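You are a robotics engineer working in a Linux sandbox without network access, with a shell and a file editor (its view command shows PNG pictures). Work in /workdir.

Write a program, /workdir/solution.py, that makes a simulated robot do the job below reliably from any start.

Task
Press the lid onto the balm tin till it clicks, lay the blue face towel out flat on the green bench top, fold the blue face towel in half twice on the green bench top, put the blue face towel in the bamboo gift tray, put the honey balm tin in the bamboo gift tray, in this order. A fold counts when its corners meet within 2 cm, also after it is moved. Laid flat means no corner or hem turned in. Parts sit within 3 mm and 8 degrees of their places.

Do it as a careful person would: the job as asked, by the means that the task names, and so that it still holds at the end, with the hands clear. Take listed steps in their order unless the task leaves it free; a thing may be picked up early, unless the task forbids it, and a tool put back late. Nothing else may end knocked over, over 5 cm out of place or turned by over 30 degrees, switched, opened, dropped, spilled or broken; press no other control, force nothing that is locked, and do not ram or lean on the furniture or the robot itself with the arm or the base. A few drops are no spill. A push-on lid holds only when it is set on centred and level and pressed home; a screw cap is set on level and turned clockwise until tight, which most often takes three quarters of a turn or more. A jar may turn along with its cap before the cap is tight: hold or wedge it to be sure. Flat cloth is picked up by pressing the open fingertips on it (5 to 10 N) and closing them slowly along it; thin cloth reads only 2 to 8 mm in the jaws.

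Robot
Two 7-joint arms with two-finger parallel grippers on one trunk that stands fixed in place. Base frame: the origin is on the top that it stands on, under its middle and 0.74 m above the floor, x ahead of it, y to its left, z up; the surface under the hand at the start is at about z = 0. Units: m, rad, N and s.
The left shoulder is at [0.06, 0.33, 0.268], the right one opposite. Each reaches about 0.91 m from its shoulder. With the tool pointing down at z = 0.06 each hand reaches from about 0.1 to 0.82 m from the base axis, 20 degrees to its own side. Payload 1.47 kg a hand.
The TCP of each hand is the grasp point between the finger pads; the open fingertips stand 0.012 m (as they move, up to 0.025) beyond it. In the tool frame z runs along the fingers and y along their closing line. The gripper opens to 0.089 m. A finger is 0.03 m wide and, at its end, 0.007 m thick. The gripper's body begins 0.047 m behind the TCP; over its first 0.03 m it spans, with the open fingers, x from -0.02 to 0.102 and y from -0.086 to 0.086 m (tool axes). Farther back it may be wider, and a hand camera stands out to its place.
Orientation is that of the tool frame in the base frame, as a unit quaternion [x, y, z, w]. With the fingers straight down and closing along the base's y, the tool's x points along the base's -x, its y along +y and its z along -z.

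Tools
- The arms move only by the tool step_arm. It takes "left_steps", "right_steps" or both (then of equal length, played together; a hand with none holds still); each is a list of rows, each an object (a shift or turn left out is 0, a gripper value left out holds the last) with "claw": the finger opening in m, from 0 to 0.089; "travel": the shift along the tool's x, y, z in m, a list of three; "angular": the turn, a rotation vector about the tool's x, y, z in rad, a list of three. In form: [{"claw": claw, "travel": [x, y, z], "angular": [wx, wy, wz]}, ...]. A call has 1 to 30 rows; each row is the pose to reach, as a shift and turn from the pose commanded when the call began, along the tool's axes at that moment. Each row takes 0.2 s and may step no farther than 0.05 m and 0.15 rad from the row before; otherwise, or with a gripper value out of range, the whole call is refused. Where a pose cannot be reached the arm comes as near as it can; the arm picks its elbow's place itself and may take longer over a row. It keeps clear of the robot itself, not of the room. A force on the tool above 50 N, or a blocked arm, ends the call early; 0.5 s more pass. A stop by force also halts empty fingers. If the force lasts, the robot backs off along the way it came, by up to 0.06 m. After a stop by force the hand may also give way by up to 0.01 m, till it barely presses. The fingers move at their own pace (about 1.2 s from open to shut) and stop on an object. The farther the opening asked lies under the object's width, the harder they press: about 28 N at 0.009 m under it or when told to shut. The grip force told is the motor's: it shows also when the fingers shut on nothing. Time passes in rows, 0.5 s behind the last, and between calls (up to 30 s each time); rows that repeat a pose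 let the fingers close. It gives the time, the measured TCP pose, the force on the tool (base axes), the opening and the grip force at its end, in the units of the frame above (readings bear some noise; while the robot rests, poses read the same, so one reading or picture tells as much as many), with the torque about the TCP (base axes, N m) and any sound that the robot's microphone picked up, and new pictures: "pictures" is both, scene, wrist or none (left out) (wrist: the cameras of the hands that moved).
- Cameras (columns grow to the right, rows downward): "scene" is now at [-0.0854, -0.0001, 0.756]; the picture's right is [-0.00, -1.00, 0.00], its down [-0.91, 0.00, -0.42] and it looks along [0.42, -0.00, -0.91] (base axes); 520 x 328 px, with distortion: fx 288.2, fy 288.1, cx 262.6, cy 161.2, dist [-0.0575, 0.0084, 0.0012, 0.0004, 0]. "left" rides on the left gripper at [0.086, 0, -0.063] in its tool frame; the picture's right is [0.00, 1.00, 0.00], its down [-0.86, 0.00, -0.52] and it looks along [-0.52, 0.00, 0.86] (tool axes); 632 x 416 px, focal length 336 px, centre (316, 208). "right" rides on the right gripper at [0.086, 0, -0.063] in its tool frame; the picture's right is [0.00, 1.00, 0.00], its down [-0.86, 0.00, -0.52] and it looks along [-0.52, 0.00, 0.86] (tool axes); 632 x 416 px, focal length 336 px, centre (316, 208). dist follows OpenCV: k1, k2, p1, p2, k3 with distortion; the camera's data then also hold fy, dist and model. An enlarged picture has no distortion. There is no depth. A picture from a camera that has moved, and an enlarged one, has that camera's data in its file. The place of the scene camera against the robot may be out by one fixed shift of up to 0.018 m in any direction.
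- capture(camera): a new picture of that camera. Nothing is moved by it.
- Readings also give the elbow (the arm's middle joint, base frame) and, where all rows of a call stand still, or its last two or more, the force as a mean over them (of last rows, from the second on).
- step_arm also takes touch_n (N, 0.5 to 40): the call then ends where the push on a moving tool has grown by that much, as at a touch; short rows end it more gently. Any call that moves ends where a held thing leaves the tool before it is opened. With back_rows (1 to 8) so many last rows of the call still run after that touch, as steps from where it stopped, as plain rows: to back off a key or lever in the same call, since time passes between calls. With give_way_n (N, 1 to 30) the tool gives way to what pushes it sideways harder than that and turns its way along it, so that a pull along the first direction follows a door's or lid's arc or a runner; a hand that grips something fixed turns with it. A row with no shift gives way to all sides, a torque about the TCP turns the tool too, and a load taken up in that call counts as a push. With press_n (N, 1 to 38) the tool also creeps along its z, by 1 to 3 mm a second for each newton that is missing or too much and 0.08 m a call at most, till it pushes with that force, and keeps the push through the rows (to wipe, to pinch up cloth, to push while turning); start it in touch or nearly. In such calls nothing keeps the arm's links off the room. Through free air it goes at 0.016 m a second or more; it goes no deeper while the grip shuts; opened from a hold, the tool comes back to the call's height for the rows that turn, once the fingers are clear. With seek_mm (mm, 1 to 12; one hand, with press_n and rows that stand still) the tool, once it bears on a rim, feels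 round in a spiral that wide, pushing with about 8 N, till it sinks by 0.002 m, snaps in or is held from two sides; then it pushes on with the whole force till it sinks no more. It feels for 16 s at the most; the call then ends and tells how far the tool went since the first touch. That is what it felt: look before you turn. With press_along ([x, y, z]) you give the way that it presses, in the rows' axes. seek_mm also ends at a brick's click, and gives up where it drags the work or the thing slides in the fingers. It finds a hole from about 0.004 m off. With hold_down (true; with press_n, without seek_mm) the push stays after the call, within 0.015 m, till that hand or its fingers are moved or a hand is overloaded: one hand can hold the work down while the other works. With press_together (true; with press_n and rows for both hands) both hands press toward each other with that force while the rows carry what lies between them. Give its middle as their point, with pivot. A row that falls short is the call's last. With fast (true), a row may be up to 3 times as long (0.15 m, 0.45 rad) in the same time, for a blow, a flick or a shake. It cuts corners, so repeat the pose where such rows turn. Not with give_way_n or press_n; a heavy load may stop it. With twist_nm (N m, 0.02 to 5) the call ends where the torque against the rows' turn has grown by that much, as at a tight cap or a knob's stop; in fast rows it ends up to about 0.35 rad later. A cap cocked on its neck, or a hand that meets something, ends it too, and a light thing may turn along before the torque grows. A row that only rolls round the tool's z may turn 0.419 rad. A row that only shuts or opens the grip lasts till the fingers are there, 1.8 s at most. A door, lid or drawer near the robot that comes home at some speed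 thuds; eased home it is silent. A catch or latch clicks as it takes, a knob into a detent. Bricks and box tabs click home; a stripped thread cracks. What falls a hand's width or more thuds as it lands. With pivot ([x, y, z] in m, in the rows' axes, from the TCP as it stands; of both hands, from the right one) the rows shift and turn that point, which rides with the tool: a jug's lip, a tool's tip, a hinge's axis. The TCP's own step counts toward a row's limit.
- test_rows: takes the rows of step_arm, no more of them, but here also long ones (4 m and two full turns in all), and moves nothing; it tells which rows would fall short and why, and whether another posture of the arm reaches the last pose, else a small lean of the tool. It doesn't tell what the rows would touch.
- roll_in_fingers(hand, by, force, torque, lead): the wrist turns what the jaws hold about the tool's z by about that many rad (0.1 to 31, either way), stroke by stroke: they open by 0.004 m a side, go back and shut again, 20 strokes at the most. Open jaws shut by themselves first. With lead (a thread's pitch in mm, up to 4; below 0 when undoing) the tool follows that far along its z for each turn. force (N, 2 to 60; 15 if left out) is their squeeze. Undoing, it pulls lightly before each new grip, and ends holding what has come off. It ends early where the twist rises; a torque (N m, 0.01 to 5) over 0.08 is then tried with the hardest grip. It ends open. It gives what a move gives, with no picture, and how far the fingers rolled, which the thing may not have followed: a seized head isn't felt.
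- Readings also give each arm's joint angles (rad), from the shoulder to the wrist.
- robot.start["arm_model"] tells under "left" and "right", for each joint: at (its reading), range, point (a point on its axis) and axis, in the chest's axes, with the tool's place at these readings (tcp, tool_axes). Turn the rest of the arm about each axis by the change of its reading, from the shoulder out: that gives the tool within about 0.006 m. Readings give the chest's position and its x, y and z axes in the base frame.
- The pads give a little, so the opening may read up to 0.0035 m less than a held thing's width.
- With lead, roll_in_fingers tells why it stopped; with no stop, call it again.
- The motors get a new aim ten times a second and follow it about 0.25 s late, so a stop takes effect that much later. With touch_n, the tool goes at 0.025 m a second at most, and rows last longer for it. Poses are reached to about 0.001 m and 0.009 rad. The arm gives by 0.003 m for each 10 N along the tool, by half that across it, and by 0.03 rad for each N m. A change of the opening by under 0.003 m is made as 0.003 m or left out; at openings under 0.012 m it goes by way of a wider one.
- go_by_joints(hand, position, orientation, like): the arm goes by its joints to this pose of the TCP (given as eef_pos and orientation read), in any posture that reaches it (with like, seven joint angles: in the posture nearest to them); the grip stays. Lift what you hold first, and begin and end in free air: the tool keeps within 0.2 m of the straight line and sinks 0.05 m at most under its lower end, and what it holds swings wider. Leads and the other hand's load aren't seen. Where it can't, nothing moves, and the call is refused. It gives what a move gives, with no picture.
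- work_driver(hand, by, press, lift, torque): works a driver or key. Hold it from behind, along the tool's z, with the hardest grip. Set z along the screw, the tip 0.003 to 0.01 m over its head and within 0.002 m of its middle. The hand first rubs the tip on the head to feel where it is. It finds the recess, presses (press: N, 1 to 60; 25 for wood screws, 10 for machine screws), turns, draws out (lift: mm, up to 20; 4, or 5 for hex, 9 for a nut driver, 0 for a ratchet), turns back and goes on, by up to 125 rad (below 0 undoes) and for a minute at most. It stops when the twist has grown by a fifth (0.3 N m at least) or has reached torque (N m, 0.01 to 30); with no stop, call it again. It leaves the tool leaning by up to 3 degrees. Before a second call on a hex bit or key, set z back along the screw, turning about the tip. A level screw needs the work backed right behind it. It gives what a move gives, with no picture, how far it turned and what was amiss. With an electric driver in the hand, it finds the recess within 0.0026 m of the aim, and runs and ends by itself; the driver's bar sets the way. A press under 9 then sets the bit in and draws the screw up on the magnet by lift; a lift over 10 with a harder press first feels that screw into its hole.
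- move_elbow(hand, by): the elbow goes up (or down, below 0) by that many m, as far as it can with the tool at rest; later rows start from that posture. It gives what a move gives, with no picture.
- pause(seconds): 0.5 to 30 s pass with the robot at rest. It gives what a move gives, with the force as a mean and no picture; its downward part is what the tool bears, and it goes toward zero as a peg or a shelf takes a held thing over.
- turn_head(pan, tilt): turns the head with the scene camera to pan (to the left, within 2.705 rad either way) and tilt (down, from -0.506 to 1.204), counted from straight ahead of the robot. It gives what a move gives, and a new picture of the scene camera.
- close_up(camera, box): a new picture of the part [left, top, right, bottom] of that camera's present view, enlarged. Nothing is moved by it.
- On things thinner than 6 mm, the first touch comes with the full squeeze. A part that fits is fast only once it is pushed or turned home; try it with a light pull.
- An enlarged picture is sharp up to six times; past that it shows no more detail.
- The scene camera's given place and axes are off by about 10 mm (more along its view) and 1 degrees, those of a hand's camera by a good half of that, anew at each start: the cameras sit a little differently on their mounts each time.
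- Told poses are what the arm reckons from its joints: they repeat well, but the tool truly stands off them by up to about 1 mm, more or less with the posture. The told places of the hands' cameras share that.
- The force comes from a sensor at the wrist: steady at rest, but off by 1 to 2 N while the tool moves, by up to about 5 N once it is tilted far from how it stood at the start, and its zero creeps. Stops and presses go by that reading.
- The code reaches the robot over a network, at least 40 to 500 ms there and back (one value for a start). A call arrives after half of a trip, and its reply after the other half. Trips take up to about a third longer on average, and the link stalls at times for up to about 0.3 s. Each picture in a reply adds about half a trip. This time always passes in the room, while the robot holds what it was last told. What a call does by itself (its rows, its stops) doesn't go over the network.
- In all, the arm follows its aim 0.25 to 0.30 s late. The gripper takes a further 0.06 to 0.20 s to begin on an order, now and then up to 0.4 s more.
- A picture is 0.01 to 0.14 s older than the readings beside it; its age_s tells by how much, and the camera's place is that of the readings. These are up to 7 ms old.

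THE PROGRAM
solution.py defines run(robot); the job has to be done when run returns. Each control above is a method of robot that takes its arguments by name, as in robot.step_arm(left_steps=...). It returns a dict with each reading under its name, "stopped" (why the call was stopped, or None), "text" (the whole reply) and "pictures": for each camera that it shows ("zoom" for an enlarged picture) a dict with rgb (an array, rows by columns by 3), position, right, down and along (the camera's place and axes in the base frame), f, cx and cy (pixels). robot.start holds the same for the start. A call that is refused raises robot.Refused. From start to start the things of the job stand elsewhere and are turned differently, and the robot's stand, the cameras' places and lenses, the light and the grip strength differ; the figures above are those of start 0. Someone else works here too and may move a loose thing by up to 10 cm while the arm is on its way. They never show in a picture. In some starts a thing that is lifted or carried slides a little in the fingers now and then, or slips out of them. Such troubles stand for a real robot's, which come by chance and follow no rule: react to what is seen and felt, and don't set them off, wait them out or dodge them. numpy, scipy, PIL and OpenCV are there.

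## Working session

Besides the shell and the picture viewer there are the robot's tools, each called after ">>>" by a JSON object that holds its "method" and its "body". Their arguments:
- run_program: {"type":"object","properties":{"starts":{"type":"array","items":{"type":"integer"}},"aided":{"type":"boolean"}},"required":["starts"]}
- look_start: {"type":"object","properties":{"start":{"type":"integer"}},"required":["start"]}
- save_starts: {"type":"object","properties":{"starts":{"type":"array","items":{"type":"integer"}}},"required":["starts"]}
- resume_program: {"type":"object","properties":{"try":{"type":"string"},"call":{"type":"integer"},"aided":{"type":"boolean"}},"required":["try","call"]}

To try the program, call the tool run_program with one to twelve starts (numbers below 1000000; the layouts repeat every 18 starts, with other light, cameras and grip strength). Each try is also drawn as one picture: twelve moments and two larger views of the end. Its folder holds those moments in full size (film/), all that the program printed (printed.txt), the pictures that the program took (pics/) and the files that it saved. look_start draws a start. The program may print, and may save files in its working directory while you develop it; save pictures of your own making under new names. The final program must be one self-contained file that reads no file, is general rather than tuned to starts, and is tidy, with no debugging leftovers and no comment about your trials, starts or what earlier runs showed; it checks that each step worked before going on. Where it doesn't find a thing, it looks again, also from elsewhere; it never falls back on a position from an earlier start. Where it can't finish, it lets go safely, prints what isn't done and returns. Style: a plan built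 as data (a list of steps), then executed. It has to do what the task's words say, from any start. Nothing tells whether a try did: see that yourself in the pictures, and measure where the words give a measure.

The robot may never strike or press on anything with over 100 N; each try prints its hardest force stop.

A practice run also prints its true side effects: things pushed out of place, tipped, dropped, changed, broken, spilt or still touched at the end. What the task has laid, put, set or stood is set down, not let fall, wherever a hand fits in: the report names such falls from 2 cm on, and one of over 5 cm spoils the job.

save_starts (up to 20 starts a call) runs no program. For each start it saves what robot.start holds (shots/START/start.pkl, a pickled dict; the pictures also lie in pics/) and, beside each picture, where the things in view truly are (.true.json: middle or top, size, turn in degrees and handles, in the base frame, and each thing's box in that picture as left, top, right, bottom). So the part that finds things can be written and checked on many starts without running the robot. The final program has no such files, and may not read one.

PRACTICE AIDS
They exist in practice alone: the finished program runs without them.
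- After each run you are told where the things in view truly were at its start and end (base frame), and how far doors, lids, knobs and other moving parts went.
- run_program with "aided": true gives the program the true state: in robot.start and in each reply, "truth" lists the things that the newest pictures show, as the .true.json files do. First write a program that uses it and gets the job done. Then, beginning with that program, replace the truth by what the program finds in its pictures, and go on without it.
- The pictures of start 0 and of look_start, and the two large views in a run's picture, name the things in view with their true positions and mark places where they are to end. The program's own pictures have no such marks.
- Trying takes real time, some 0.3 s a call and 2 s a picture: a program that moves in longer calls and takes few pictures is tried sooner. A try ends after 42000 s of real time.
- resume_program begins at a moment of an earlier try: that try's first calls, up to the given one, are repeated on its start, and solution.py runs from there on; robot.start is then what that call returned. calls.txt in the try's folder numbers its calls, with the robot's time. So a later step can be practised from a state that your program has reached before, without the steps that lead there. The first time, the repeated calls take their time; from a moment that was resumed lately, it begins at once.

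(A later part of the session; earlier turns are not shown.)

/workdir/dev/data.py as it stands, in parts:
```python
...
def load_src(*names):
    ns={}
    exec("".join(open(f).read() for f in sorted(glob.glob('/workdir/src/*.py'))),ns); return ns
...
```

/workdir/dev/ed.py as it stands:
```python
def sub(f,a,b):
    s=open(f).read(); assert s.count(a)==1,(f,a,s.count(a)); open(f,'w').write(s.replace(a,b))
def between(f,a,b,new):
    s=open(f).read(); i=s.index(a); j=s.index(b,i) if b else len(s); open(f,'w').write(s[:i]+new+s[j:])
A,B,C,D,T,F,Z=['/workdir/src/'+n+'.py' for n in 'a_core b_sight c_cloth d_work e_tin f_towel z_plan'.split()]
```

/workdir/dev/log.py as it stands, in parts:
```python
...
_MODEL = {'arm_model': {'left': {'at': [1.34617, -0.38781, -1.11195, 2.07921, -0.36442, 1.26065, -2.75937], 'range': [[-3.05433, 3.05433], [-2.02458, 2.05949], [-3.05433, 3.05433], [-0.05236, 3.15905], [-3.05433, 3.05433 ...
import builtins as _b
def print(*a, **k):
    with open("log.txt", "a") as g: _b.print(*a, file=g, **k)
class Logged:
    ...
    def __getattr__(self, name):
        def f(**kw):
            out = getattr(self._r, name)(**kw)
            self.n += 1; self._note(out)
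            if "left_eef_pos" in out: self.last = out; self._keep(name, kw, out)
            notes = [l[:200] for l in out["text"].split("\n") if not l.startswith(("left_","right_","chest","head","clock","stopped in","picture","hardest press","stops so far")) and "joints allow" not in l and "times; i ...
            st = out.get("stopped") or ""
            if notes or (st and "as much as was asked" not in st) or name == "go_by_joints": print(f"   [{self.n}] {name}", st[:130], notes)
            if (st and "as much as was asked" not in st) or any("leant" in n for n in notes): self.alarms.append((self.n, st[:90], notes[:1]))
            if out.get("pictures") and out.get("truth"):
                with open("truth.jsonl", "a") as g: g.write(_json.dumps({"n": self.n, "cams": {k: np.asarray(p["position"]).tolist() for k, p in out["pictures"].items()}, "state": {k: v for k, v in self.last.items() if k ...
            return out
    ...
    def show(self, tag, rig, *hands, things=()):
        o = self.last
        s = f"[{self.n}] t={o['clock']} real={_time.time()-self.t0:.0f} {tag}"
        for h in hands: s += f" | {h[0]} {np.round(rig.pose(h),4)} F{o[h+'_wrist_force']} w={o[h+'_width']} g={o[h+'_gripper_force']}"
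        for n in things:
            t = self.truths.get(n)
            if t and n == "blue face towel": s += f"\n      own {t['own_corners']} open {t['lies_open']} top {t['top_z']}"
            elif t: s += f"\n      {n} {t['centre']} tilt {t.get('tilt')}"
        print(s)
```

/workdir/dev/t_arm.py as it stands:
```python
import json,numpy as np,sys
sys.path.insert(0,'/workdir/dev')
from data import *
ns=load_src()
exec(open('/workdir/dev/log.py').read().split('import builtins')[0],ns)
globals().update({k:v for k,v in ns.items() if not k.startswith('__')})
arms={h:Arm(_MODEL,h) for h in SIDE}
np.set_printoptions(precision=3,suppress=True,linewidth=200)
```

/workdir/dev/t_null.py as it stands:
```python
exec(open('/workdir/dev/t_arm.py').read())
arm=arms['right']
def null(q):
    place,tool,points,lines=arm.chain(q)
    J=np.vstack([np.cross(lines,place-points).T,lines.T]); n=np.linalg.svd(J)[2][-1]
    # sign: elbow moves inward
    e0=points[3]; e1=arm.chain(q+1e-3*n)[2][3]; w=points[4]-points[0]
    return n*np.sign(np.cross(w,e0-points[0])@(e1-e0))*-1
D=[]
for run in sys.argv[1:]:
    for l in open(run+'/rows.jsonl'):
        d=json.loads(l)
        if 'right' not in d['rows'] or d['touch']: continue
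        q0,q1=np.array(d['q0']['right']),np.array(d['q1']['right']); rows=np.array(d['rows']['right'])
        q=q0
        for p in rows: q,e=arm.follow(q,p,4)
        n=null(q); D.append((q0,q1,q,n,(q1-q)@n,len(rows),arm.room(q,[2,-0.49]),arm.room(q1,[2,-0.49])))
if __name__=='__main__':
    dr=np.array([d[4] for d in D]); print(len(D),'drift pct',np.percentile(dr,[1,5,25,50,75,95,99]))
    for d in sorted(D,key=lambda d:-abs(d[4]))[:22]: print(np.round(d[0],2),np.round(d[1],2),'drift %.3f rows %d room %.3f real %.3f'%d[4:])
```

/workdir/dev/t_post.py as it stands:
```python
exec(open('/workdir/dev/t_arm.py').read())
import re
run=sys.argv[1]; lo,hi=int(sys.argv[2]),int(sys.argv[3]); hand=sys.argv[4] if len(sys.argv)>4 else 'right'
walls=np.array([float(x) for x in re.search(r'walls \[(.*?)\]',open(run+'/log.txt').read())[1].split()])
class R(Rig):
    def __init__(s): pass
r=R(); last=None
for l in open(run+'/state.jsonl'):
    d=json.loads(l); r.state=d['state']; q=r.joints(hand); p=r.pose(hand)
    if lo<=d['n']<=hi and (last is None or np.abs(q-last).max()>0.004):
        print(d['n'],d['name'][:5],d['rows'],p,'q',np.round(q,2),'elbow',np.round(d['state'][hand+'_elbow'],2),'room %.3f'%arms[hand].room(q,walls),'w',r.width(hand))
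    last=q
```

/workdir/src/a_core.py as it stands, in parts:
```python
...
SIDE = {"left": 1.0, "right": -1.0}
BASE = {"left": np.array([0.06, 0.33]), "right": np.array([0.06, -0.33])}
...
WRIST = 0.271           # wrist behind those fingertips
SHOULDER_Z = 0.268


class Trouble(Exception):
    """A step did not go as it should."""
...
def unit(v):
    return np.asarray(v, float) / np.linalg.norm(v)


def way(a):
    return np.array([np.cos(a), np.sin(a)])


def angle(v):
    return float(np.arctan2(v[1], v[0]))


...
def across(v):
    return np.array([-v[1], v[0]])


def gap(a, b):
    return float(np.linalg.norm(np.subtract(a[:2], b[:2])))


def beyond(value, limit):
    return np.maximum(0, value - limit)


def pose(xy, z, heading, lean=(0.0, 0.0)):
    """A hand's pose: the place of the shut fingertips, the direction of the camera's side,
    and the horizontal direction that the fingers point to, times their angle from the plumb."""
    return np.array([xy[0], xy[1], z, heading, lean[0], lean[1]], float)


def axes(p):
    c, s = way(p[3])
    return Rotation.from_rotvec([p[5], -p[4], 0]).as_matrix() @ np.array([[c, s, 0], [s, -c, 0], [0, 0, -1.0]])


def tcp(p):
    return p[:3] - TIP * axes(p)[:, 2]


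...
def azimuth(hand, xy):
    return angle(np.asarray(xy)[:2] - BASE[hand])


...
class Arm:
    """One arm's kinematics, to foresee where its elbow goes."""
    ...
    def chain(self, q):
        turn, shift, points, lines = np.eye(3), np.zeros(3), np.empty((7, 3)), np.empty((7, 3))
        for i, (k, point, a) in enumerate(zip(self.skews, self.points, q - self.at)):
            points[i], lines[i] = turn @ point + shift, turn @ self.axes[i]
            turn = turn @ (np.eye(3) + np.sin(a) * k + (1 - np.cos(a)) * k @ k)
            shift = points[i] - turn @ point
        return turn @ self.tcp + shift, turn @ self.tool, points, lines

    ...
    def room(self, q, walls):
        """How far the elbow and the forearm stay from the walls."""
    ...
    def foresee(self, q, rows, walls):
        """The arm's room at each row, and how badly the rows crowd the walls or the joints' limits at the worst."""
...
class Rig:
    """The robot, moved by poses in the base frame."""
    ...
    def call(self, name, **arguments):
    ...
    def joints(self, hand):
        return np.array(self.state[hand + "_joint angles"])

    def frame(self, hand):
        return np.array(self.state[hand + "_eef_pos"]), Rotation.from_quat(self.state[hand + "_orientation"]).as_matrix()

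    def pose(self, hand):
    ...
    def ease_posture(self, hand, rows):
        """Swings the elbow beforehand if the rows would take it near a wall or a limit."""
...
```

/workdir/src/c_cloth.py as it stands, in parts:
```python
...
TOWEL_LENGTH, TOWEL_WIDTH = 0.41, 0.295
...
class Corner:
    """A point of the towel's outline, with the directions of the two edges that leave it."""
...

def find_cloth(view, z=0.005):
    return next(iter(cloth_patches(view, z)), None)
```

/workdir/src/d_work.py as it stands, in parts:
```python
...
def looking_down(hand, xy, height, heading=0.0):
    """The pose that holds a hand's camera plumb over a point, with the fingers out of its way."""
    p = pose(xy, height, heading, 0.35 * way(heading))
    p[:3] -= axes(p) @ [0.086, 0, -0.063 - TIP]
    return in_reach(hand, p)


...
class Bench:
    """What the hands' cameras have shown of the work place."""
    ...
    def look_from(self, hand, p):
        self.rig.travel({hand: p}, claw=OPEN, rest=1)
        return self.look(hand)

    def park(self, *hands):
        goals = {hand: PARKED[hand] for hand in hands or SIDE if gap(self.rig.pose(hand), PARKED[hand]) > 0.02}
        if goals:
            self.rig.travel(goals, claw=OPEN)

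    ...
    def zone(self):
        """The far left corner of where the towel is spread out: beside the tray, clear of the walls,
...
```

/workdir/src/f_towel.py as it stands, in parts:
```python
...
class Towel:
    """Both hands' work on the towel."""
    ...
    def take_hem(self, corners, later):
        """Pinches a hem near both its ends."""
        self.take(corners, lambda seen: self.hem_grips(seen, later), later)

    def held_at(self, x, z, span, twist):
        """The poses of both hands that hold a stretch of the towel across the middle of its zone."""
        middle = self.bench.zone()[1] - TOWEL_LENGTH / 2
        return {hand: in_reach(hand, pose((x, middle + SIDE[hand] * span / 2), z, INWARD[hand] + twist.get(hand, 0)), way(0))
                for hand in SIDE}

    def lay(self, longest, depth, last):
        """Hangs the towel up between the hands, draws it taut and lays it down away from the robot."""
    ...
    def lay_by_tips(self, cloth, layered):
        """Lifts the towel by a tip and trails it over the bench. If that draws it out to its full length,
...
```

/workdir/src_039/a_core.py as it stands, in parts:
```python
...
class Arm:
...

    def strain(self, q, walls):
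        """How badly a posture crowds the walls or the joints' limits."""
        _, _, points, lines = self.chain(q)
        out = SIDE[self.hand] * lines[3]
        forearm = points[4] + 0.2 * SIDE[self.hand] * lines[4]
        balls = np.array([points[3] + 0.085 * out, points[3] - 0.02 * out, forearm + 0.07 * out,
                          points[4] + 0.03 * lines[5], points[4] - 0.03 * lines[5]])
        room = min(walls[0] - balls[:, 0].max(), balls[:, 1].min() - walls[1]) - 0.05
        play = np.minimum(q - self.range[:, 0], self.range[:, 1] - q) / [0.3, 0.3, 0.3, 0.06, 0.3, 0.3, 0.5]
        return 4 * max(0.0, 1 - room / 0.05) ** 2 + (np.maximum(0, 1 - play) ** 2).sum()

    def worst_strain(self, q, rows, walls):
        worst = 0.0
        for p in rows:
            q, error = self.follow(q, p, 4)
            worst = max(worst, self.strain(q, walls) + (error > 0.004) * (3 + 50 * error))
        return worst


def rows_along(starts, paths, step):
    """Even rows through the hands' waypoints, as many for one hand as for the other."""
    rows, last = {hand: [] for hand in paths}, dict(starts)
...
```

```bash
cd /workdir && python3 - <<'EOF'
exec(open('/workdir/dev/ed.py').read())
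between(A,'    def follow(self, q, p, rounds):','    def room(self, q, walls):','''    def jacobian(self, q):
        place, tool, points, lines = self.chain(q)
        return place, tool, np.vstack([np.cross(lines, place - points).T, lines.T])

    def follow(self, q, p):
        """The joint angles after the least motion to a pose close by, and the error left."""
        goal, frame = tcp(p), axes(p)
        for _ in range(4):
            place, tool, jacobian = self.jacobian(q)
            error = np.r_[goal - place, cv2.Rodrigues(frame @ tool.T)[0].ravel()]
            if np.abs(error).max() < 5e-4:
                break
            step = jacobian.T @ np.linalg.solve(jacobian @ jacobian.T + 1e-4 * np.eye(6), error)
            q = q + step * min(1, 0.4 / np.abs(step).max())
        return q, np.abs(error).max()

    def swings(self, q, p, walls):
        """The ways to swing the elbow while the hand stays at its pose, each a list of postures."""
        floor, idle = min(self.room(q, walls) - 0.002, 0.02), np.linalg.svd(self.jacobian(q)[2])[2][-1]
        for motion in (idle, -idle):
            postures = [q]
            while len(postures) < 12:
                ahead, error = self.follow(postures[-1] + 0.4 * motion, p)
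                if error > 0.002 or self.play(ahead).min() < 0.01 or self.room(ahead, walls) < floor:
                    break
                idle_there = np.linalg.svd(self.jacobian(ahead)[2])[2][-1]
                postures, motion = postures + [ahead], idle_there * np.sign(idle_there @ motion)
                yield postures[1:]

    def play(self, q):
        return np.minimum(q - self.range[:, 0], self.range[:, 1] - q)

''')
between(A,'    def foresee(self, q, rows, walls):','def rows_along','''    def foresee(self, q, rows, walls):
        """The arm's room at each row, and how badly the rows crowd the walls, the head's post or the joints' limits."""
        rooms, worst = [], 0.0
        for i, p in enumerate(rows):
            q, error = self.follow(q, p)
            rooms.append(self.room(q, walls))
            strain = (4 * beyond(1, rooms[-1] / 0.05) ** 2 + 0.3 * beyond(1, rooms[-1] / 0.12) + (error > 0.004) * (3 + 50 * error)
                      + (beyond(1, self.play(q) / [0.3, 0.3, 0.3, 0.05, 0.3, 0.3, 0.4]) ** 2).sum()
                      + 10 * beyond(0.12, gap(self.chain(q)[2][3], (0, 0))))
            worst = max(worst, strain * 0.95 ** i)
        return np.array(rooms), worst


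''')
between(A,'    def ease_posture(self, hand, rows):','    def step(self, rows','''    def ease_posture(self, hand, rows):
        """Swings the elbow beforehand if the rows would take it near a wall or a limit."""
        arm, here, q = self.arms[hand], self.pose(hand), self.joints(hand)
        strain = arm.foresee(q, rows, self.walls)[1]
        if strain < 0.3 or here[2] < 0.015:
            return
        options = [(arm.foresee(swing[-1], rows, self.walls)[1] + 0.02 * len(swing), swing) for swing in arm.swings(q, here, self.walls)]
        cost, swing = min(options, key=lambda option: option[0], default=(np.inf, []))
        with suppress(Trouble):
            for like in swing if cost < strain - 0.1 else []:
                self.call("go_by_joints", hand=hand, position=tcp(here).tolist(), like=like.tolist(),
                          orientation=Rotation.from_matrix(axes(here)).as_quat().tolist())

    def safe_rows(self, hand, rows):
        """How many of the rows to go before the elbow is seen to again."""
        arm, q = self.arms[hand], self.joints(hand)
        rooms, now = arm.foresee(q, rows, self.walls)[0], arm.room(q, self.walls)
        tight = rooms < min(0.06, now - 0.005)
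        count = max(2, tight.argmax() - 1) if tight.any() else len(rows)
        if self.walls_seen and rooms[:count].min() < min(0.008, now - 0.002):
            raise Trouble(f"the {hand} arm would come too near to a wall")
        return count

''')
EOF
cat > dev/mock.py <<'EOF'
"""Kinematic stand-in: plays the towel's moves with made-up corners and reports the arms' room."""
import sys; sys.path.insert(0,'/workdir/dev')
from data import *
import time
ns=load_src(); exec(open('/workdir/dev/log.py').read().split('import builtins')[0],ns)
globals().update({k:v for k,v in ns.items() if not k.startswith('__')})
np.set_printoptions(precision=2,suppress=True,linewidth=200)
class Fake:
    class Refused(Exception): pass
    def __init__(s,walls,q):
        s.arms={h:Arm(_MODEL,h) for h in SIDE}; s.walls=walls; s.q=q; s.w=dict.fromkeys(SIDE,0.089); s.log=[]; s.gbj=0; s.calls=0; s.tag=''
        s.start=dict(s.reply(),**_MODEL); s.minroom=1; s.notes=[]; s.held_gbj=0
    def reply(s,stopped=None):
        o={'stopped':stopped}
        for h in SIDE:
            p,t,_,_=s.arms[h].chain(s.q[h]); o.update({h+'_eef_pos':p,h+'_orientation':Rotation.from_matrix(t).as_quat(),h+'_joint angles':s.q[h],h+'_width':s.w[h],h+'_gripper_force':10})
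        return o
    def reach(s,h,goal,frame,q):
        a=s.arms[h]
        for _ in range(30):
            p,t,J=a.jacobian(q); e=np.r_[goal-p,cv2.Rodrigues(frame@t.T)[0].ravel()]
            if np.abs(e).max()<1e-4: break
            free=np.ones(7)
            for _ in range(3):
                Jf=J*free; st=Jf.T@np.linalg.solve(Jf@Jf.T+1e-5*np.eye(6),e); st*=min(1,0.1/np.abs(st).max())
                bad=(q+st>a.range[:,1])|(q+st<a.range[:,0])
                if not bad.any(): break
                free[bad]=0
            q=np.clip(q+st,*a.range.T)
        return q,np.abs(e).max()
    def note(s,h,e):
        r=s.arms[h].room(s.q[h],s.walls)
        if r<s.minroom: s.minroom=r; s.where=s.tag
        if e>0.004: s.notes.append('%s short %s %.3f %s'%(s.tag,h,e,s.q[h]))
    def step_arm(s,touch_n=None,press_n=None,**k):
        s.calls+=1
        for h in SIDE:
            p,t,_,_=s.arms[h].chain(s.q[h])
            for row in k.get(h+'_steps',[]):
                if 'claw' in row: s.w[h]=max(0.005,row['claw'])
                s.q[h],e=s.reach(h,p+t@row.get('travel',np.zeros(3)),t@Rotation.from_rotvec(row.get('angular',np.zeros(3))).as_matrix(),s.q[h]); s.note(h,e)
        return s.reply()
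    def go_by_joints(s,hand,position,orientation,like):
        s.gbj+=1; s.held_gbj+=s.w[hand]<0.01
        s.q[hand],e=s.reach(hand,np.array(position),Rotation.from_quat(orientation).as_matrix(),np.array(like)); s.note(hand,e); return s.reply()
class T_:
    def __init__(s,y): s.right_edge=y
def corner(xy,a,opening=np.pi/2): return Corner(np.array(xy),[way(a-opening/2),way(a+opening/2)])
def rect(far_left,depth,length,turn):
    u,v=way(turn+np.pi),way(turn-np.pi/2); q=[far_left+depth*u,far_left,far_left+length*v,far_left+depth*u+length*v]
    return [Corner(q[i],[unit(q[j%4]-q[i]) for j in (i-1,i+1)]) for i in range(4)]
class C_:
    spread=0.3
    def __init__(s,c): s.c=c; s.middle=np.zeros(2)
    def corners(s): return [s.c]
def trial(walls,edge,seed):
    rng=np.random.default_rng(seed)
    starts=sorted(glob.glob('/workdir/runs/042*/state.jsonl')); st=json.loads(open(starts[seed%len(starts)]).readline())['state']
    f=Fake(np.array(walls),{h:np.array(st[h+'_joint angles']) for h in SIDE}); rig=Rig(f); b=Bench(rig); b.tray=T_(edge); w=Towel(rig,b)
    b.look=lambda h:None; w.sight=lambda h,c,l=1:c
    def do(tag,fn):
        f.tag=tag
        try: fn()
        except Trouble as t:
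            f.notes.append('%s: %s'%(tag,t))
            for a in (w.let_go,rig.set_free):
                try: a()
                except Trouble as t: f.notes.append('rescue: %s'%t)
    def look(xy):
        b.park('left'); b.look_from('right',looking_down('right',np.clip(xy,[0.3,walls[1]+0.22],[walls[0]-0.15,0.2]),0.48))
    do('survey',lambda:b.look_from('right',pose((0.33,-0.25),0.31,2.4))); rig.walls,rig.walls_seen=np.array(walls),True
    do('park',b.park); z=b.zone(); mid=z-[0.15,0.2]
    for k in range(2):
        do('look',lambda:look(mid+rng.uniform(-0.05,0.05,2)))
        tip=corner(rng.uniform((0.18,max(walls[1]+0.16,z[1]-0.5)),(0.28,z[1]-0.25)),rng.uniform(0,1.2),1.0) if k==0 else corner(rng.uniform((0.25,z[1]-0.45),(z[0],z[1])),0,1.4)
        if k: tip=corner(tip.place,angle(mid-tip.place)+rng.uniform(-0.5,0.5),1.4)
        ns['find_cloth']=lambda *a:C_(corner(z-[0.2,0.03],-np.pi/2+rng.uniform(-0.6,0.6),1.0))
        do('tips%d %s'%(k,tip.place),lambda:w.lay_by_tips(C_(tip),False))
    for k in range(2):
        do('look',lambda:look(mid))
        if k==0: l,r=(z-[0.27,0.1],z-[0.06,0.46]) if seed%2 else (z-[0.05,0.0],z-[0.25,0.35])
        else: l,r=z,z-[0,0.41]
        a=angle(l-r); s=1 if k else rng.choice([-1,1])
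        cs={'left':corner(l,a+np.pi-s*np.pi/4),'right':corner(r,a+s*np.pi/4)}
        def hem(): w.take_hem(cs,w.held_at(0.2,0.3,0.37,{})); w.lay(TOWEL_LENGTH-0.02,TOWEL_WIDTH,z[0]-0.02)
        do('hem%d'%k,hem)
    fl=z+rng.uniform(-0.012,0.012,2); turn=rng.uniform(-0.04,0.04)
    do('look',lambda:look(mid)); w.corners=rect(fl,0.295,0.41,turn); do('fold1',w.fold_once)
    do('look',lambda:look(mid+[0.07,0])); w.corners=rect(fl,0.147,0.415,turn); do('fold2',w.fold_twice)
    do('look',lambda:look(mid+[0.07,0.1])); do('park',b.park)
    return f
if __name__=='__main__':
    for walls,edge in (((0.693,-0.49),0.24),((0.643,-0.49),0.23),((0.643,-0.54),0.21),((0.693,-0.59),0.11),((0.593,-0.69),0.055),((0.693,-0.79),-0.07)):
        for seed in range(int(sys.argv[1]),int(sys.argv[2])):
            t=time.process_time(); f=trial(walls,edge,seed)
            print(walls,seed,'room %.3f'%f.minroom,f.where,'calls',f.calls,'gbj',f.gbj,f.held_gbj,'cpu %.0f'%(time.process_time()-t),len(f.notes),f.notes[:2])
EOF
python3 dev/mock.py 0 3 | cut -c1-300
```

```text
(0.693, -0.49) 0 room 0.020 survey calls 90 gbj 14 7 cpu 5 0 []
(0.693, -0.49) 1 room 0.027 tips1 [ 0.43 -0.34] calls 95 gbj 19 2 cpu 6 0 []
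(0.693, -0.49) 2 room 0.071 fold2 calls 90 gbj 19 6 cpu 5 0 []
(0.643, -0.49) 0 room 0.020 survey calls 90 gbj 15 7 cpu 5 0 []
(0.643, -0.49) 1 room 0.035 survey calls 89 gbj 9 2 cpu 5 0 []
(0.643, -0.49) 2 room 0.093 hem1 calls 90 gbj 19 6 cpu 5 5 ['tips1 [ 0.33 -0.  ] short right 0.026 [ 3.01 -0.39 -1.55  1.17 -0.5   1.63 -0.27]', 'tips1 [ 0.33 -0.  ] short right 0.026 [ 3.01 -0.39 -1.55  1.17 -0.5   1.63 -0.27]']
(0.643, -0.54) 0 room 0.043 tips1 [0.41 0.1 ] calls 92 gbj 13 3 cpu 5 0 []
(0.643, -0.54) 1 room 0.046 hem1 calls 99 gbj 15 6 cpu 6 0 []
(0.643, -0.54) 2 room -0.119 tips1 [ 0.33 -0.02] calls 94 gbj 39 18 cpu 6 5 ['tips1 [ 0.33 -0.02] short right 0.022 [ 2.98 -0.35 -1.58  1.16 -0.44  1.68 -0.32]', 'tips1 [ 0.33 -0.02] short right 0.022 [ 2.98 -0.35 -1.58  1.16 -0.44  1.68 -0.32]']
(0.693, -0.59) 0 room 0.051 tips0 [ 0.18 -0.43] calls 94 gbj 12 1 cpu 5 0 []
(0.693, -0.59) 1 room 0.057 park calls 92 gbj 5 0 cpu 3 0 []
(0.693, -0.59) 2 room 0.050 tips1 [ 0.34 -0.12] calls 91 gbj 22 5 cpu 5 0 []
(0.593, -0.69) 0 room 0.052 hem1 calls 94 gbj 12 0 cpu 4 0 []
(0.593, -0.69) 1 room 0.063 fold2 calls 89 gbj 7 0 cpu 3 0 []
(0.593, -0.69) 2 room 0.067 fold2 calls 89 gbj 16 3 cpu 4 0 []
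(0.693, -0.79) 0 room 0.065 hem1 calls 90 gbj 7 0 cpu 4 0 []
(0.693, -0.79) 1 room 0.101 hem1 calls 89 gbj 6 0 cpu 3 0 []
(0.693, -0.79) 2 room 0.063 hem1 calls 89 gbj 17 5 cpu 4 0 []
```

```bash
cd /workdir && cat > dev/mock_trace.py <<'EOF'
import sys; args=sys.argv[1:]; sys.argv=sys.argv[:1]
exec(open('/workdir/dev/mock.py').read().split("if __name__")[0])
class R(Rig):
    def __init__(s): pass
def wrapf(name):
    old=getattr(Fake,name)
    def new(s,**k):
        o=old(s,**k); r=R(); r.state=o; h=args[5] if len(args)>5 else 'right'
        if s.tag.startswith(args[4]) and (h+'_steps' in k or k.get('hand')==h): print(s.tag[:6],name[:4],len(k.get(h+'_steps',[])),r.pose(h),s.q[h],'room %.3f'%s.arms[h].room(s.q[h],s.walls),s.arms[h].chain(s.q[h])[2][3])
        return o
    setattr(Fake,name,new)
wrapf('step_arm'); wrapf('go_by_joints')
print(trial((float(args[0]),float(args[1])),float(args[2]),int(args[3])).notes)
EOF
python3 dev/mock_trace.py 0.643 -0.54 0.21 2 tips1 | cut -c1-170 | head -40
```

```text
tips1  step 15 [ 0.36 -0.04  0.08 -0.57 -0.    0.  ] [ 2.16  1.51 -1.8   2.29  1.38  1.7   0.43] room 0.304 [-0.06 -0.06  0.3 ]
tips1  step 5 [ 0.36 -0.04  0.02 -0.57 -0.    0.  ] [ 2.18  1.57 -1.64  2.32  1.52  1.62  0.43] room 0.304 [-0.06 -0.06  0.27]
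tips1  go_b 0 [ 0.36 -0.04  0.02 -0.57 -0.    0.  ] [ 2.19  1.3  -1.55  2.33  1.39  1.38  0.45] room 0.305 [-0.06 -0.07  0.34]
tips1  go_b 0 [ 0.36 -0.04  0.02 -0.57  0.   -0.  ] [ 2.17  1.04 -1.47  2.34  1.23  1.14  0.51] room 0.307 [-0.04 -0.09  0.41]
tips1  go_b 0 [ 0.36 -0.04  0.02 -0.57 -0.    0.  ] [ 2.13  0.79 -1.37  2.36  1.06  0.93  0.6 ] room 0.308 [-0.01 -0.12  0.47]
tips1  go_b 0 [ 0.36 -0.04  0.02 -0.57 -0.    0.  ] [ 2.06  0.58 -1.27  2.39  0.85  0.76  0.72] room 0.288 [ 0.02 -0.15  0.51]
tips1  step 8 [ 0.36 -0.04 -0.02 -0.57  0.    0.  ] [ 1.93  0.63 -1.11  2.38  0.97  0.7   0.65] room 0.306 [ 0.04 -0.13  0.49]
tips1  step 4 [ 0.36 -0.04 -0.02 -0.57  0.    0.  ] [ 1.93  0.63 -1.11  2.38  0.97  0.7   0.65] room 0.306 [ 0.04 -0.13  0.49]
tips1  step 1 [ 0.36 -0.04 -0.02 -0.57  0.    0.  ] [ 1.93  0.63 -1.11  2.38  0.97  0.7   0.65] room 0.306 [ 0.04 -0.13  0.49]
tips1  step 23 [0.35 0.11 0.5  1.56 0.14 0.23] [ 2.98 -0.35 -1.58  1.16 -0.44  1.68 -0.32] room 0.182 [ 0.17 -0.29  0.54]
tips1  go_b 0 [0.35 0.11 0.5  1.56 0.14 0.23] [ 3.04 -0.21 -1.82  1.18 -0.24  1.64 -0.42] room 0.174 [ 0.14 -0.29  0.55]
tips1  step 15 [ 0.34 -0.26  0.24  1.57 -0.   -0.  ] [ 1.65 -1.26 -0.82  2.4  -0.8   1.78 -0.45] room -0.119 [ 0.12 -0.59  0.39]
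tips1  go_b 0 [ 0.34 -0.26  0.24  1.57 -0.   -0.  ] [ 1.43 -1.07 -0.78  2.43 -0.67  1.61 -0.62] room -0.119 [ 0.06 -0.57  0.44]
tips1  go_b 0 [ 0.34 -0.26  0.24  1.57 -0.   -0.  ] [ 1.21 -0.9  -0.69  2.45 -0.52  1.48 -0.78] room -0.098 [ 0.02 -0.53  0.48]
tips1  go_b 0 [ 0.34 -0.26  0.24  1.57 -0.   -0.  ] [ 0.96 -0.78 -0.54  2.47 -0.37  1.39 -0.94] room -0.065 [-0.02 -0.49  0.51]
tips1  go_b 0 [ 0.34 -0.26  0.24  1.57 -0.   -0.  ] [ 0.7  -0.7  -0.35  2.48 -0.23  1.33 -1.09] room -0.026 [-0.04 -0.44  0.52]
tips1  go_b 0 [ 0.34 -0.26  0.24  1.57 -0.   -0.  ] [ 0.43 -0.66 -0.14  2.49 -0.09  1.31 -1.24] room 0.016 [-0.06 -0.39  0.53]
tips1  go_b 0 [ 0.34 -0.26  0.24  1.57 -0.   -0.  ] [ 0.15 -0.65  0.07  2.49  0.04  1.3  -1.37] room 0.060 [-0.07 -0.35  0.53]
tips1  go_b 0 [ 0.34 -0.26  0.24  1.57 -0.    0.  ] [-0.12 -0.68  0.28  2.49  0.18  1.32 -1.51] room 0.109 [-0.08 -0.3   0.53]
tips1  go_b 0 [ 0.34 -0.26  0.24  1.57 -0.   -0.  ] [-0.39 -0.75  0.48  2.48  0.32  1.36 -1.66] room 0.164 [-0.08 -0.25  0.51]
tips1  step 13 [ 0.23 -0.23  0.26  1.57  0.   -0.  ] [-0.23 -1.17  0.4   2.59  0.37  1.68 -1.59] room 0.157 [-0.18 -0.25  0.43]
tips1  step 19 [ 0.23 -0.31  0.26  1.57 -0.   -0.  ] [-0.28 -1.17  0.21  2.64  0.19  1.66 -1.75] room 0.158 [-0.18 -0.25  0.43]
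tips1  step 12 [ 0.45 -0.31  0.07  1.57  0.    0.  ] [-0.51 -0.04  0.56  2.52  0.03  0.66 -1.54] room 0.083 [ 0.1  -0.32  0.56]
tips1  step 2 [ 0.48 -0.31  0.03  1.57  0.   -0.  ] [-0.5   0.19  0.54  2.42 -0.18  0.57 -1.39] room 0.052 [ 0.16 -0.35  0.55]
tips1  go_b 0 [ 0.48 -0.31  0.03  1.57  0.   -0.  ] [-0.23  0.16  0.27  2.42 -0.08  0.56 -1.46] room 0.067 [ 0.16 -0.34  0.55]
tips1  go_b 0 [ 0.48 -0.31  0.03  1.57  0.   -0.  ] [ 0.05  0.16  0.    2.42 -0.    0.56 -1.52] room 0.080 [ 0.16 -0.33  0.55]
tips1  go_b 0 [ 0.48 -0.31  0.03  1.57  0.   -0.  ] [ 0.32  0.16 -0.27  2.42  0.08  0.56 -1.58] room 0.093 [ 0.16 -0.31  0.55]
tips1  go_b 0 [ 0.48 -0.31  0.03  1.57  0.   -0.  ] [ 0.6   0.19 -0.53  2.42  0.17  0.57 -1.65] room 0.109 [ 0.16 -0.3   0.55]
tips1  step 1 [ 0.5  -0.31  0.01  1.57  0.   -0.  ] [ 0.57  0.28 -0.5   2.36  0.25  0.55 -1.7 ] room 0.122 [ 0.18 -0.28  0.54]
tips1  step 1 [ 0.5  -0.31  0.01  1.57  0.   -0.  ] [ 0.57  0.28 -0.5   2.36  0.25  0.55 -1.7 ] room 0.122 [ 0.18 -0.28  0.54]
tips1  step 3 [ 0.5  -0.31  0.08  1.57  0.   -0.  ] [ 0.63  0.09 -0.58  2.33  0.07  0.74 -1.57] room 0.093 [ 0.13 -0.31  0.56]
['tips1 [ 0.33 -0.02] short right 0.022 [ 2.98 -0.35 -1.58  1.16 -0.44  1.68 -0.32]', 'tips1 [ 0.33 -0.02] short right 0.022 [ 2.98 -0.35 -1.58  1.16 -0.44  1.68 -0.32]',
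```

```bash
cd /workdir && python3 - <<'EOF'
exec(open('/workdir/dev/ed.py').read())
sub(A,'''            q = q + step * min(1, 0.4 / np.abs(step).max())
        return q, np.abs(error).max()''','''            q = np.clip(q + step * min(1, 0.4 / np.abs(step).max()), *self.range.T)
        return q, np.abs(error).max()''')
between(A,'    def room(self, q, walls):','def rows_along','''    def strain(self, q, walls):
        """How far the elbow and the forearm stay from the walls, and how awkward the posture is all in all."""
        _, _, points, lines = self.chain(q)
        elbow, wrist, out = points[3], points[4], SIDE[self.hand] * lines[3]
        balls = np.array([elbow + 0.085 * out, elbow - 0.02 * out, wrist + 0.2 * SIDE[self.hand] * lines[4] + 0.07 * out,
                          wrist + 0.03 * lines[5], wrist - 0.03 * lines[5]])
        room = min(walls[0] - balls[:, 0].max(), balls[:, 1].min() - walls[1]) - 0.05
        swung = abs((elbow[:2] - BASE[self.hand]) @ across(way(azimuth(self.hand, wrist))))
        return room, (4 * beyond(1, room / 0.05) ** 2 + 0.3 * beyond(1, room / 0.12) + 3 * beyond(swung, 0.16)
                      + 2 * (beyond(1, self.play(q) / [0.7, 0.3, 0.7, 0.04, 0.3, 0.3, 0.3]) ** 2).sum())

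    def foresee(self, q, rows, walls):
        """The arm's room and strain, now and at each row."""
        states = [self.strain(q, walls)]
        for p in rows:
            q, error = self.follow(q, p)
            states.append(np.add(self.strain(q, walls), [0, 3 * (error > 0.004)]))
        return np.transpose(states)


''')
sub(A,"min(self.room(q, walls) - 0.002, 0.02)","min(self.strain(q, walls)[0] - 0.002, 0.02)")
sub(A,"self.room(ahead, walls) < floor","self.strain(ahead, walls)[0] < floor")
between(A,'    def ease_posture(self, hand, rows):','    def step(self, rows','''    def ease_posture(self, hand, rows):
        """Swings the elbow beforehand, in short stages, if the rows would take it near a wall or a limit."""
        arm, here, q = self.arms[hand], self.pose(hand), self.joints(hand)

        def cost(swing):
            strains = arm.foresee(([q] + swing)[-1], rows, self.walls)[1]
            return (strains * 0.96 ** np.arange(len(strains))).max() + 0.02 * len(swing) + 0.1 * bool(swing)

        if cost([]) > 0.3 and here[2] > 0.015:
            with suppress(Trouble):
                for like in min([[], *arm.swings(q, here, self.walls)], key=cost):
                    self.call("go_by_joints", hand=hand, position=tcp(here).tolist(), like=like.tolist(),
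                              orientation=Rotation.from_matrix(axes(here)).as_quat().tolist())

    def safe_rows(self, hand, rows):
        """How many of the rows to go before the elbow is seen to again."""
        rooms, strains = self.arms[hand].foresee(self.joints(hand), rows, self.walls)
        tight = strains > max(0.4, strains[0] + 0.15)
        count = max(2, tight.argmax() - 2) if tight.any() else len(rows)
        if self.walls_seen and rooms[:count + 1].min() < min(0.008, rooms[0] - 0.002):
            raise Trouble(f"the {hand} arm would come too near to a wall")
        return count

''')
for f in ('dev/mock.py','dev/mock_trace.py','dev/t_post.py','dev/t_null.py'):
    s=open(f).read()
    import re
    s=re.sub(r'\.room\(([^()]*(?:\([^()]*\))?[^()]*)\)',r'.strain(\1)[0]',s); open(f,'w').write(s)
s=open('dev/mock.py').read()
s=s.replace("        if r<s.minroom:","        s.post=min(getattr(s,'post',1),gap(s.arms[h].chain(s.q[h])[2][3],(0,0)))\n        if r<s.minroom and s.tag!='survey':")
s=s[:s.index("if __name__")]+'''if __name__=='__main__':
    for walls,edge in (((0.693,-0.49),0.24),((0.643,-0.49),0.23),((0.643,-0.54),0.21),((0.693,-0.59),0.11),((0.593,-0.69),0.055),((0.693,-0.79),-0.07)):
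        R=[]
        for seed in range(int(sys.argv[1]),int(sys.argv[2])):
            t=time.process_time(); f=trial(walls,edge,seed); R.append((f.minroom,f.post,f.calls,f.gbj,f.held_gbj,time.process_time()-t))
            if f.notes or f.minroom<0.02: print('  ',walls,seed,'room %.3f'%f.minroom,f.where,len(f.notes),f.notes[:2])
        R=np.array(R); print(walls,'min room %.3f post %.3f'%(R[:,0].min(),R[:,1].min()),'mean room,post,calls,gbj,held,cpu',R.mean(0))
'''
open('dev/mock.py','w').write(s)
EOF
(python3 dev/mock.py 0 6 > v/m1.txt &  python3 dev/mock.py 6 12 > v/m2.txt; wait); cat v/m1.txt v/m2.txt | cut -c1-300
```

```text
(0.693, -0.49) min room 0.061 post 0.038 mean room,post,calls,gbj,held,cpu [ 0.07  0.05 91.33 22.17 10.83  5.34]
(0.643, -0.49) min room 0.055 post 0.038 mean room,post,calls,gbj,held,cpu [ 0.06  0.04 91.83 28.5  15.17  5.26]
(0.643, -0.54) min room 0.039 post 0.041 mean room,post,calls,gbj,held,cpu [ 0.04  0.1  90.5  11.67  1.83  5.12]
(0.693, -0.59) min room 0.042 post 0.040 mean room,post,calls,gbj,held,cpu [ 0.05  0.1  90.33 12.67  1.17  4.34]
(0.593, -0.69) min room 0.059 post 0.039 mean room,post,calls,gbj,held,cpu [ 0.07  0.05 89.83  5.33  0.33  3.61]
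(0.693, -0.79) min room 0.064 post 0.039 mean room,post,calls,gbj,held,cpu [ 0.09  0.08 90.    9.5   0.    4.18]
(0.693, -0.49) min room 0.063 post 0.038 mean room,post,calls,gbj,held,cpu [ 0.08  0.05 91.   22.17  8.5   4.98]
(0.643, -0.49) min room 0.033 post 0.038 mean room,post,calls,gbj,held,cpu [ 0.06  0.05 92.5  28.67 11.5   5.25]
(0.643, -0.54) min room 0.040 post 0.042 mean room,post,calls,gbj,held,cpu [ 0.05  0.08 91.5  17.5   2.67  5.08]
(0.693, -0.59) min room 0.045 post 0.069 mean room,post,calls,gbj,held,cpu [ 0.06  0.08 89.83 13.17  0.83  4.02]
(0.593, -0.69) min room 0.050 post 0.041 mean room,post,calls,gbj,held,cpu [ 0.07  0.07 90.33 13.67  1.83  4.17]
(0.693, -0.79) min room 0.067 post 0.052 mean room,post,calls,gbj,held,cpu [ 0.09  0.07 89.83 10.    0.5   3.99]
```

```bash
cd /workdir && python3 - <<'EOF'
exec(open('/workdir/dev/ed.py').read())
sub(A,'''        return room, (4 * beyond(1, room / 0.05) ** 2 + 0.3 * beyond(1, room / 0.12) + 3 * beyond(swung, 0.16)
                      + 2 *''','''        return room, (4 * beyond(1, room / 0.05) ** 2 + 0.3 * beyond(1, room / 0.12) + 3 * beyond(swung, 0.16)
                      + 12 * beyond(0.14, gap(elbow, HEAD_POST)) + 2 *''')
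sub(A,"SHOULDER_Z = 0.268\n","SHOULDER_Z = 0.268\nHEAD_POST = (0.0, 0.0)\n")
import json,glob,numpy as np
out=[]
for f in glob.glob('runs/04[12]*/state.jsonl'):
    for l in open(f):
        d=json.loads(l)
        for h in ('left','right'):
            e=d['state'][h+'_elbow']; out.append((np.hypot(e[0],e[1]),f[5:16],d['n'],h,e))
print(sorted(out)[:40:4])
EOF
grep -h "would meet" runs/04[0-2]*/log.txt | cut -c1-230
(python3 dev/mock.py 0 6 > v/m1.txt &  python3 dev/mock.py 6 12 > v/m2.txt; wait); cat v/m1.txt v/m2.txt | cut -c1-300
```

```text
[(np.float64(0.06985699678629192), '041_start54', 103, 'left', [0.016, 0.068, 0.402]), (np.float64(0.07786668093607176), '042_start85', 110, 'left', [0.0109, 0.0771, 0.418]), (np.float64(0.08772684879784523), '041_start62', 63, 'left', [0.036, 0.08, 0.4281]), (np.float64(0.08831992980069674), '042_start76', 39, 'right', [0.062, -0.0629, 0.3989]), (np.float64(0.08831992980069674), '042_start76', 43, 'right', [0.062, -0.0629, 0.3989]), (np.float64(0.08831992980069674), '042_start76', 51, 'right', [0.062, -0.0629, 0.3989]), (np.float64(0.08831992980069674), '042_start76', 56, 'right', [0.062, -0.0629, 0.3989]), (np.float64(0.0883911760301898), '042_start76', 60, 'right', [0.062, -0.063, 0.3999]), (np.float64(0.0883911760301898), '042_start76', 64, 'right', [0.062, -0.063, 0.3999]), (np.float64(0.0883911760301898), '042_start76', 68, 'right', [0.062, -0.063, 0.3999])]
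   [84] step_arm  ["right hand out of reach, approached as far as the arm can: row 2 (row 2: the arm would meet the robot's body; short by 0.006 m and 0.0 rad)"]
   [33] step_arm  ["left hand out of reach, approached as far as the arm can: row 9 (row 9: the arm would meet the robot's body; short by 0.008 m and 0.035 rad)"]
   [35] step_arm  ["left hand out of reach, approached as far as the arm can: row 2 (row 2: the arm would meet the robot's body; short by 0.015 m and 0.07 rad)"]
   [43] step_arm  ["left hand out of reach, approached as far as the arm can: row 4 (row 4: the arm would meet the robot's body; short by 0.015 m and 0.035 rad)"]
   [44] step_arm  ["left hand out of reach, approached as far as the arm can: row 1 (row 1: the arm would meet the robot's body; short by 0.004 m and 0.0 rad)"]
   [95] step_arm  ['left hand out of reach, approached as far as the arm can: row 18 (row 18: the arm would meet the other arm; short by 0.009 m and 0.0 rad)']
(0.693, -0.49) min room 0.025 post 0.050 mean room,post,calls,gbj,held,cpu [ 0.05  0.08 96.33 29.    9.    7.35]
(0.643, -0.49) min room 0.039 post 0.070 mean room,post,calls,gbj,held,cpu [ 0.05  0.09 93.5  20.17  4.67  6.65]
(0.643, -0.54) min room 0.041 post 0.087 mean room,post,calls,gbj,held,cpu [ 0.05  0.13 90.67 13.83  3.    5.61]
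(0.693, -0.59) min room 0.051 post 0.126 mean room,post,calls,gbj,held,cpu [ 0.06  0.14 90.   13.17  0.67  4.4 ]
(0.593, -0.69) min room 0.050 post 0.098 mean room,post,calls,gbj,held,cpu [ 0.06  0.11 92.33 15.33  1.83  4.95]
(0.693, -0.79) min room 0.065 post 0.102 mean room,post,calls,gbj,held,cpu [ 0.07  0.11 91.17 11.83  0.17  4.67]
(0.693, -0.49) min room 0.037 post 0.051 mean room,post,calls,gbj,held,cpu [ 0.05  0.09 94.33 28.5   9.17  6.53]
(0.643, -0.49) min room 0.041 post 0.054 mean room,post,calls,gbj,held,cpu [ 0.06  0.1  91.83 20.67  4.83  6.03]
(0.643, -0.54) min room 0.040 post 0.084 mean room,post,calls,gbj,held,cpu [ 0.05  0.13 91.17 15.67  1.33  5.55]
(0.693, -0.59) min room 0.038 post 0.126 mean room,post,calls,gbj,held,cpu [ 0.06  0.13 90.17 14.17  0.5   4.11]
(0.593, -0.69) min room 0.050 post 0.083 mean room,post,calls,gbj,held,cpu [ 0.06  0.1  92.33 14.83  0.83  4.42]
(0.693, -0.79) min room 0.063 post 0.095 mean room,post,calls,gbj,held,cpu [ 0.07  0.11 90.83 12.17  0.17  4.17]
```

```bash
cd /workdir && sed -n '/^set the lid on/,/^press the lid/p' runs/042_start80/log.txt | cut -c1-200 | head -30; python3 dev/t_post.py runs/042_start80 26 50 left | cut -c1-170; grep -n "other arm" runs/042_start80/log.txt | cut -c1-60
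```

```text
set the lid on the tin
   [33] step_arm  ["left hand out of reach, approached as far as the arm can: row 9 (row 9: the arm would meet the robot's body; short by 0.008 m and 0.035 rad)"]
  trouble: a hand fell short
   [35] step_arm  ["left hand out of reach, approached as far as the arm can: row 2 (row 2: the arm would meet the robot's body; short by 0.015 m and 0.07 rad)"]
  trouble: a hand fell short
[37] t=76.1 real=72 sight tin [0.194 0.048 0.023] [ 0.004 -0.015]
      honey balm tin [0.195, 0.047, 0.013] tilt 0
set the lid on the tin
[39] t=79.3 real=75 sight lid [-0.005  0.208  0.012] [ 0.013 -0.018]
      balm tin lid [-0.006, 0.209, 0.006] tilt 0
   [43] step_arm  ["left hand out of reach, approached as far as the arm can: row 4 (row 4: the arm would meet the robot's body; short by 0.015 m and 0.035 rad)"]
  trouble: a hand fell short
   [44] step_arm  ["left hand out of reach, approached as far as the arm can: row 1 (row 1: the arm would meet the robot's body; short by 0.004 m and 0.0 rad)"]
  trouble: a hand fell short
[50] t=98.5 real=94 sight lid [0.035 0.148 0.015] [ 0.005 -0.011]
      balm tin lid [0.034, 0.15, 0.006] tilt 0
[52] t=101.4 real=97 sight tin [0.195 0.048 0.023] [-0.003 -0.03 ]
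      honey balm tin [0.195, 0.047, 0.013] tilt 0
set the lid on the tin
[54] t=104.3 real=100 sight lid [0.034 0.148 0.015] [ 0.012 -0.015]
      balm tin lid [0.034, 0.15, 0.006] tilt 0
[72] t=137.2 real=140 sight lid [0.196 0.045 0.032] [0.005 0.011]
      balm tin lid [0.195, 0.046, 0.024] tilt 0
press the lid till it clicks
26 step_ 1 [ 0.196  0.047  0.006 -0.344  0.001 -0.004] q [ 0.23 -0.1   0.94  2.81  0.2   0.39  0.64] elbow [0.05 0.29 0.56] room 0.366 w 0.0504
28 step_ 12 [ 0.195  0.047  0.005 -1.913 -0.    -0.003] q [ 0.42 -0.08  0.74  2.81  0.15  0.39 -0.89] elbow [0.06 0.29 0.56] room 0.363 w 0.0804
31 step_ 11 [ 0.194  0.047  0.114 -1.127 -0.002  0.001] q [ 0.38 -0.55  0.75  2.7   0.46  0.92 -0.36] elbow [-0.06  0.34  0.54] room 0.384 w 0.0888
33 step_ 15 [ 0.055  0.126  0.12  -1.926  0.181  0.165] q [ 0.97 -0.95  0.79  2.84  0.44  1.27 -0.64] elbow [-0.09  0.49  0.47] room 0.532 w 0.0888
35 step_ 9 [ 0.054  0.127  0.121 -1.923  0.178  0.168] q [ 0.97 -0.95  0.79  2.84  0.44  1.28 -0.64] elbow [-0.09  0.49  0.47] room 0.532 w 0.0888
36 step_ 15 [ 0.194  0.048  0.109 -1.132 -0.004 -0.002] q [ 0.39 -0.54  0.75  2.71  0.47  0.9  -0.37] elbow [-0.06  0.34  0.54] room 0.383 w 0.0888
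38 step_ 10 [-0.009  0.184  0.095 -1.63   0.031  0.405] q [ 0.97 -0.88  0.91  2.82  0.6   1.47 -0.33] elbow [-0.09  0.48  0.48] room 0.553 w 0.0888
40 step_ 4 [-0.005  0.211  0.022 -1.761  0.072  0.367] q [ 1.35 -0.58  0.76  3.03  0.54  1.02 -0.2 ] elbow [-0.    0.45  0.53] room 0.477 w 0.074
41 step_ 5 [-0.004  0.216  0.005 -1.761  0.069  0.365] q [ 1.44 -0.46  0.67  3.06  0.48  0.89 -0.14] elbow [0.02 0.42 0.55] room 0.456 w 0.074
42 step_ 1 [-0.004  0.217  0.005 -1.761  0.063  0.365] q [ 1.44 -0.47  0.66  3.07  0.48  0.89 -0.15] elbow [0.02 0.42 0.55] room 0.456 w 0.054
43 step_ 14 [ 0.034  0.16   0.041 -1.635  0.019  0.359] q [ 1.2  -0.44  0.55  2.92  0.28  1.   -0.17] elbow [0.   0.4  0.55] room 0.458 w 0.054
44 step_ 9 [ 0.034  0.16   0.039 -1.635  0.019  0.359] q [ 1.2  -0.44  0.55  2.92  0.29  0.99 -0.17] elbow [0.   0.4  0.55] room 0.458 w 0.054
45 step_ 16 [ 0.388  0.298  0.2   -0.094  0.004 -0.   ] q [ 0.28 -0.49 -0.16  2.51 -0.08  1.12  0.08] elbow [-0.03  0.36  0.55] room 0.227 w 0.0888
47 step_ 15 [ 0.181  0.09   0.201 -1.101 -0.001  0.006] q [ 0.86 -0.74  0.21  2.66  0.14  1.22 -0.14] elbow [-0.05  0.44  0.52] room 0.381 w 0.0888
49 step_ 9 [ 0.038  0.137  0.099 -1.274 -0.058  0.185] q [ 1.15 -0.78  0.48  2.92  0.41  1.18  0.  ] elbow [-0.03  0.48  0.51] room 0.483 w 0.0888
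49:   [95] step_arm  ['left hand out of reach, approached as
```

```bash
cd /workdir && python3 dev/t_post.py runs/042_start80 88 97 left | cut -c1-170; python3 dev/t_post.py runs/042_start80 88 97 right | cut -c1-170; python3 - <<'EOF'
import json,glob
for s in range(18):
    T={}
    for f in glob.glob(f'/workdir/shots/{s}/pics/*.true.json'):
        d=json.load(open(f))
        for t in (d if isinstance(d,list) else d.get('things',d.get('truth',[]))): T[t['name']]=t
    print(s,[T.get(n,{}).get('centre',T.get(n,{}).get('middle')) for n in ('balm tin lid','honey balm tin')],end='; ')
EOF
```

```text
95 step_ 21 [ 0.252 -0.109  0.22   0.032  0.321  0.001] q [ 0.18 -0.13  1.09  2.11 -0.23  1.    1.41] elbow [0.04 0.29 0.56] room 0.364 w 0.0888
96 step_ 20 [ 0.361  0.461  0.251  0.399  0.004 -0.001] q [-0.01 -0.55 -0.33  2.38 -0.17  1.28  0.15] elbow [-0.05  0.35  0.54] room 0.251 w 0.0888
88 step_ 6 [ 0.395 -0.324  0.021 -0.301 -0.006  0.001] q [-1.41 -0.5   1.54  2.67  0.86  0.69 -0.3 ] elbow [ 0.09 -0.18  0.53] room 0.194 w 0.08
89 step_ 8 [ 0.396 -0.325 -0.003 -0.301  0.002 -0.002] q [-1.58 -0.46  1.74  2.67  0.91  0.59 -0.33] elbow [ 0.11 -0.19  0.53] room 0.192 w 0.08
90 step_ 4 [ 0.397 -0.325 -0.    -0.301  0.003  0.004] q [-1.57 -0.46  1.72  2.67  0.9   0.6  -0.34] elbow [ 0.11 -0.19  0.53] room 0.192 w 0.042
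91 step_ 1 [ 0.397 -0.325  0.006 -0.305  0.002  0.002] q [-1.52 -0.46  1.67  2.67  0.88  0.61 -0.32] elbow [ 0.11 -0.19  0.53] room 0.193 w 0.0116
93 step_ 18 [ 0.292 -0.13   0.488 -1.565  0.001 -0.001] q [-1.23 -0.96  0.61  1.46  0.76  2.39  1.32] elbow [ 0.02 -0.12  0.47] room 0.319 w 0.0108
94 step_ 15 [ 0.292 -0.501  0.244 -1.578  0.004  0.004] q [-1.37 -0.8   0.54  2.48  0.39  1.4   0.54] elbow [ 0.05 -0.15  0.5 ] room 0.192 w 0.0108
97 step_ 28 [ 0.432 -0.21   0.049 -1.572 -0.006 -0.003] q [-0.4   0.03  0.71  2.52 -0.04  0.61  1.92] elbow [ 0.12 -0.32  0.56] room 0.172 w 0.0108
0 [[0.208, 0.346, 0.013], [0.287, 0.231, 0.022]]; 1 [[0.097, 0.176, 0.006], [0.286, 0.235, 0.022]]; 2 [[0.195, 0.453, 0.006], [0.235, 0.341, 0.022]]; 3 [[0.151, 0.538, 0.006], [0.227, 0.342, 0.022]]; 4 [[0.255, 0.294, 0.012], [0.19, 0.369, 0.021]]; 5 [[0.23, 0.472, 0.014], [0.293, 0.352, 0.022]]; 6 [[0.065, 0.177, 0.006], [0.29, -0.011, 0.021]]; 7 [[0.168, 0.187, 0.006], [0.224, 0.378, 0.022]]; 8 [[-0.006, 0.209, 0.006], [0.194, 0.184, 0.022]]; 9 [[0.227, 0.445, 0.006], [0.188, 0.271, 0.022]]; 10 [[0.165, 0.496, 0.006], [0.298, 0.31, 0.021]]; 11 [[0.2, 0.346, 0.012], [0.252, 0.222, 0.022]]; 12 [[0.12, 0.561, 0.006], [0.205, 0.326, 0.022]]; 13 [[0.139, 0.221, 0.006], [0.226, 0.119, 0.022]]; 14 [[0.228, 0.438, 0.013], [0.24, 0.268, 0.022]]; 15 [[0.133, 0.201, 0.006], [0.235, 0.281, 0.022]]; 16 [[0.216, 0.497, 0.011], [0.29, 0.346, 0.022]]; 17 [[0.201, 0.381, 0.012], [0.292, 0.317, 0.022]]; 
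```

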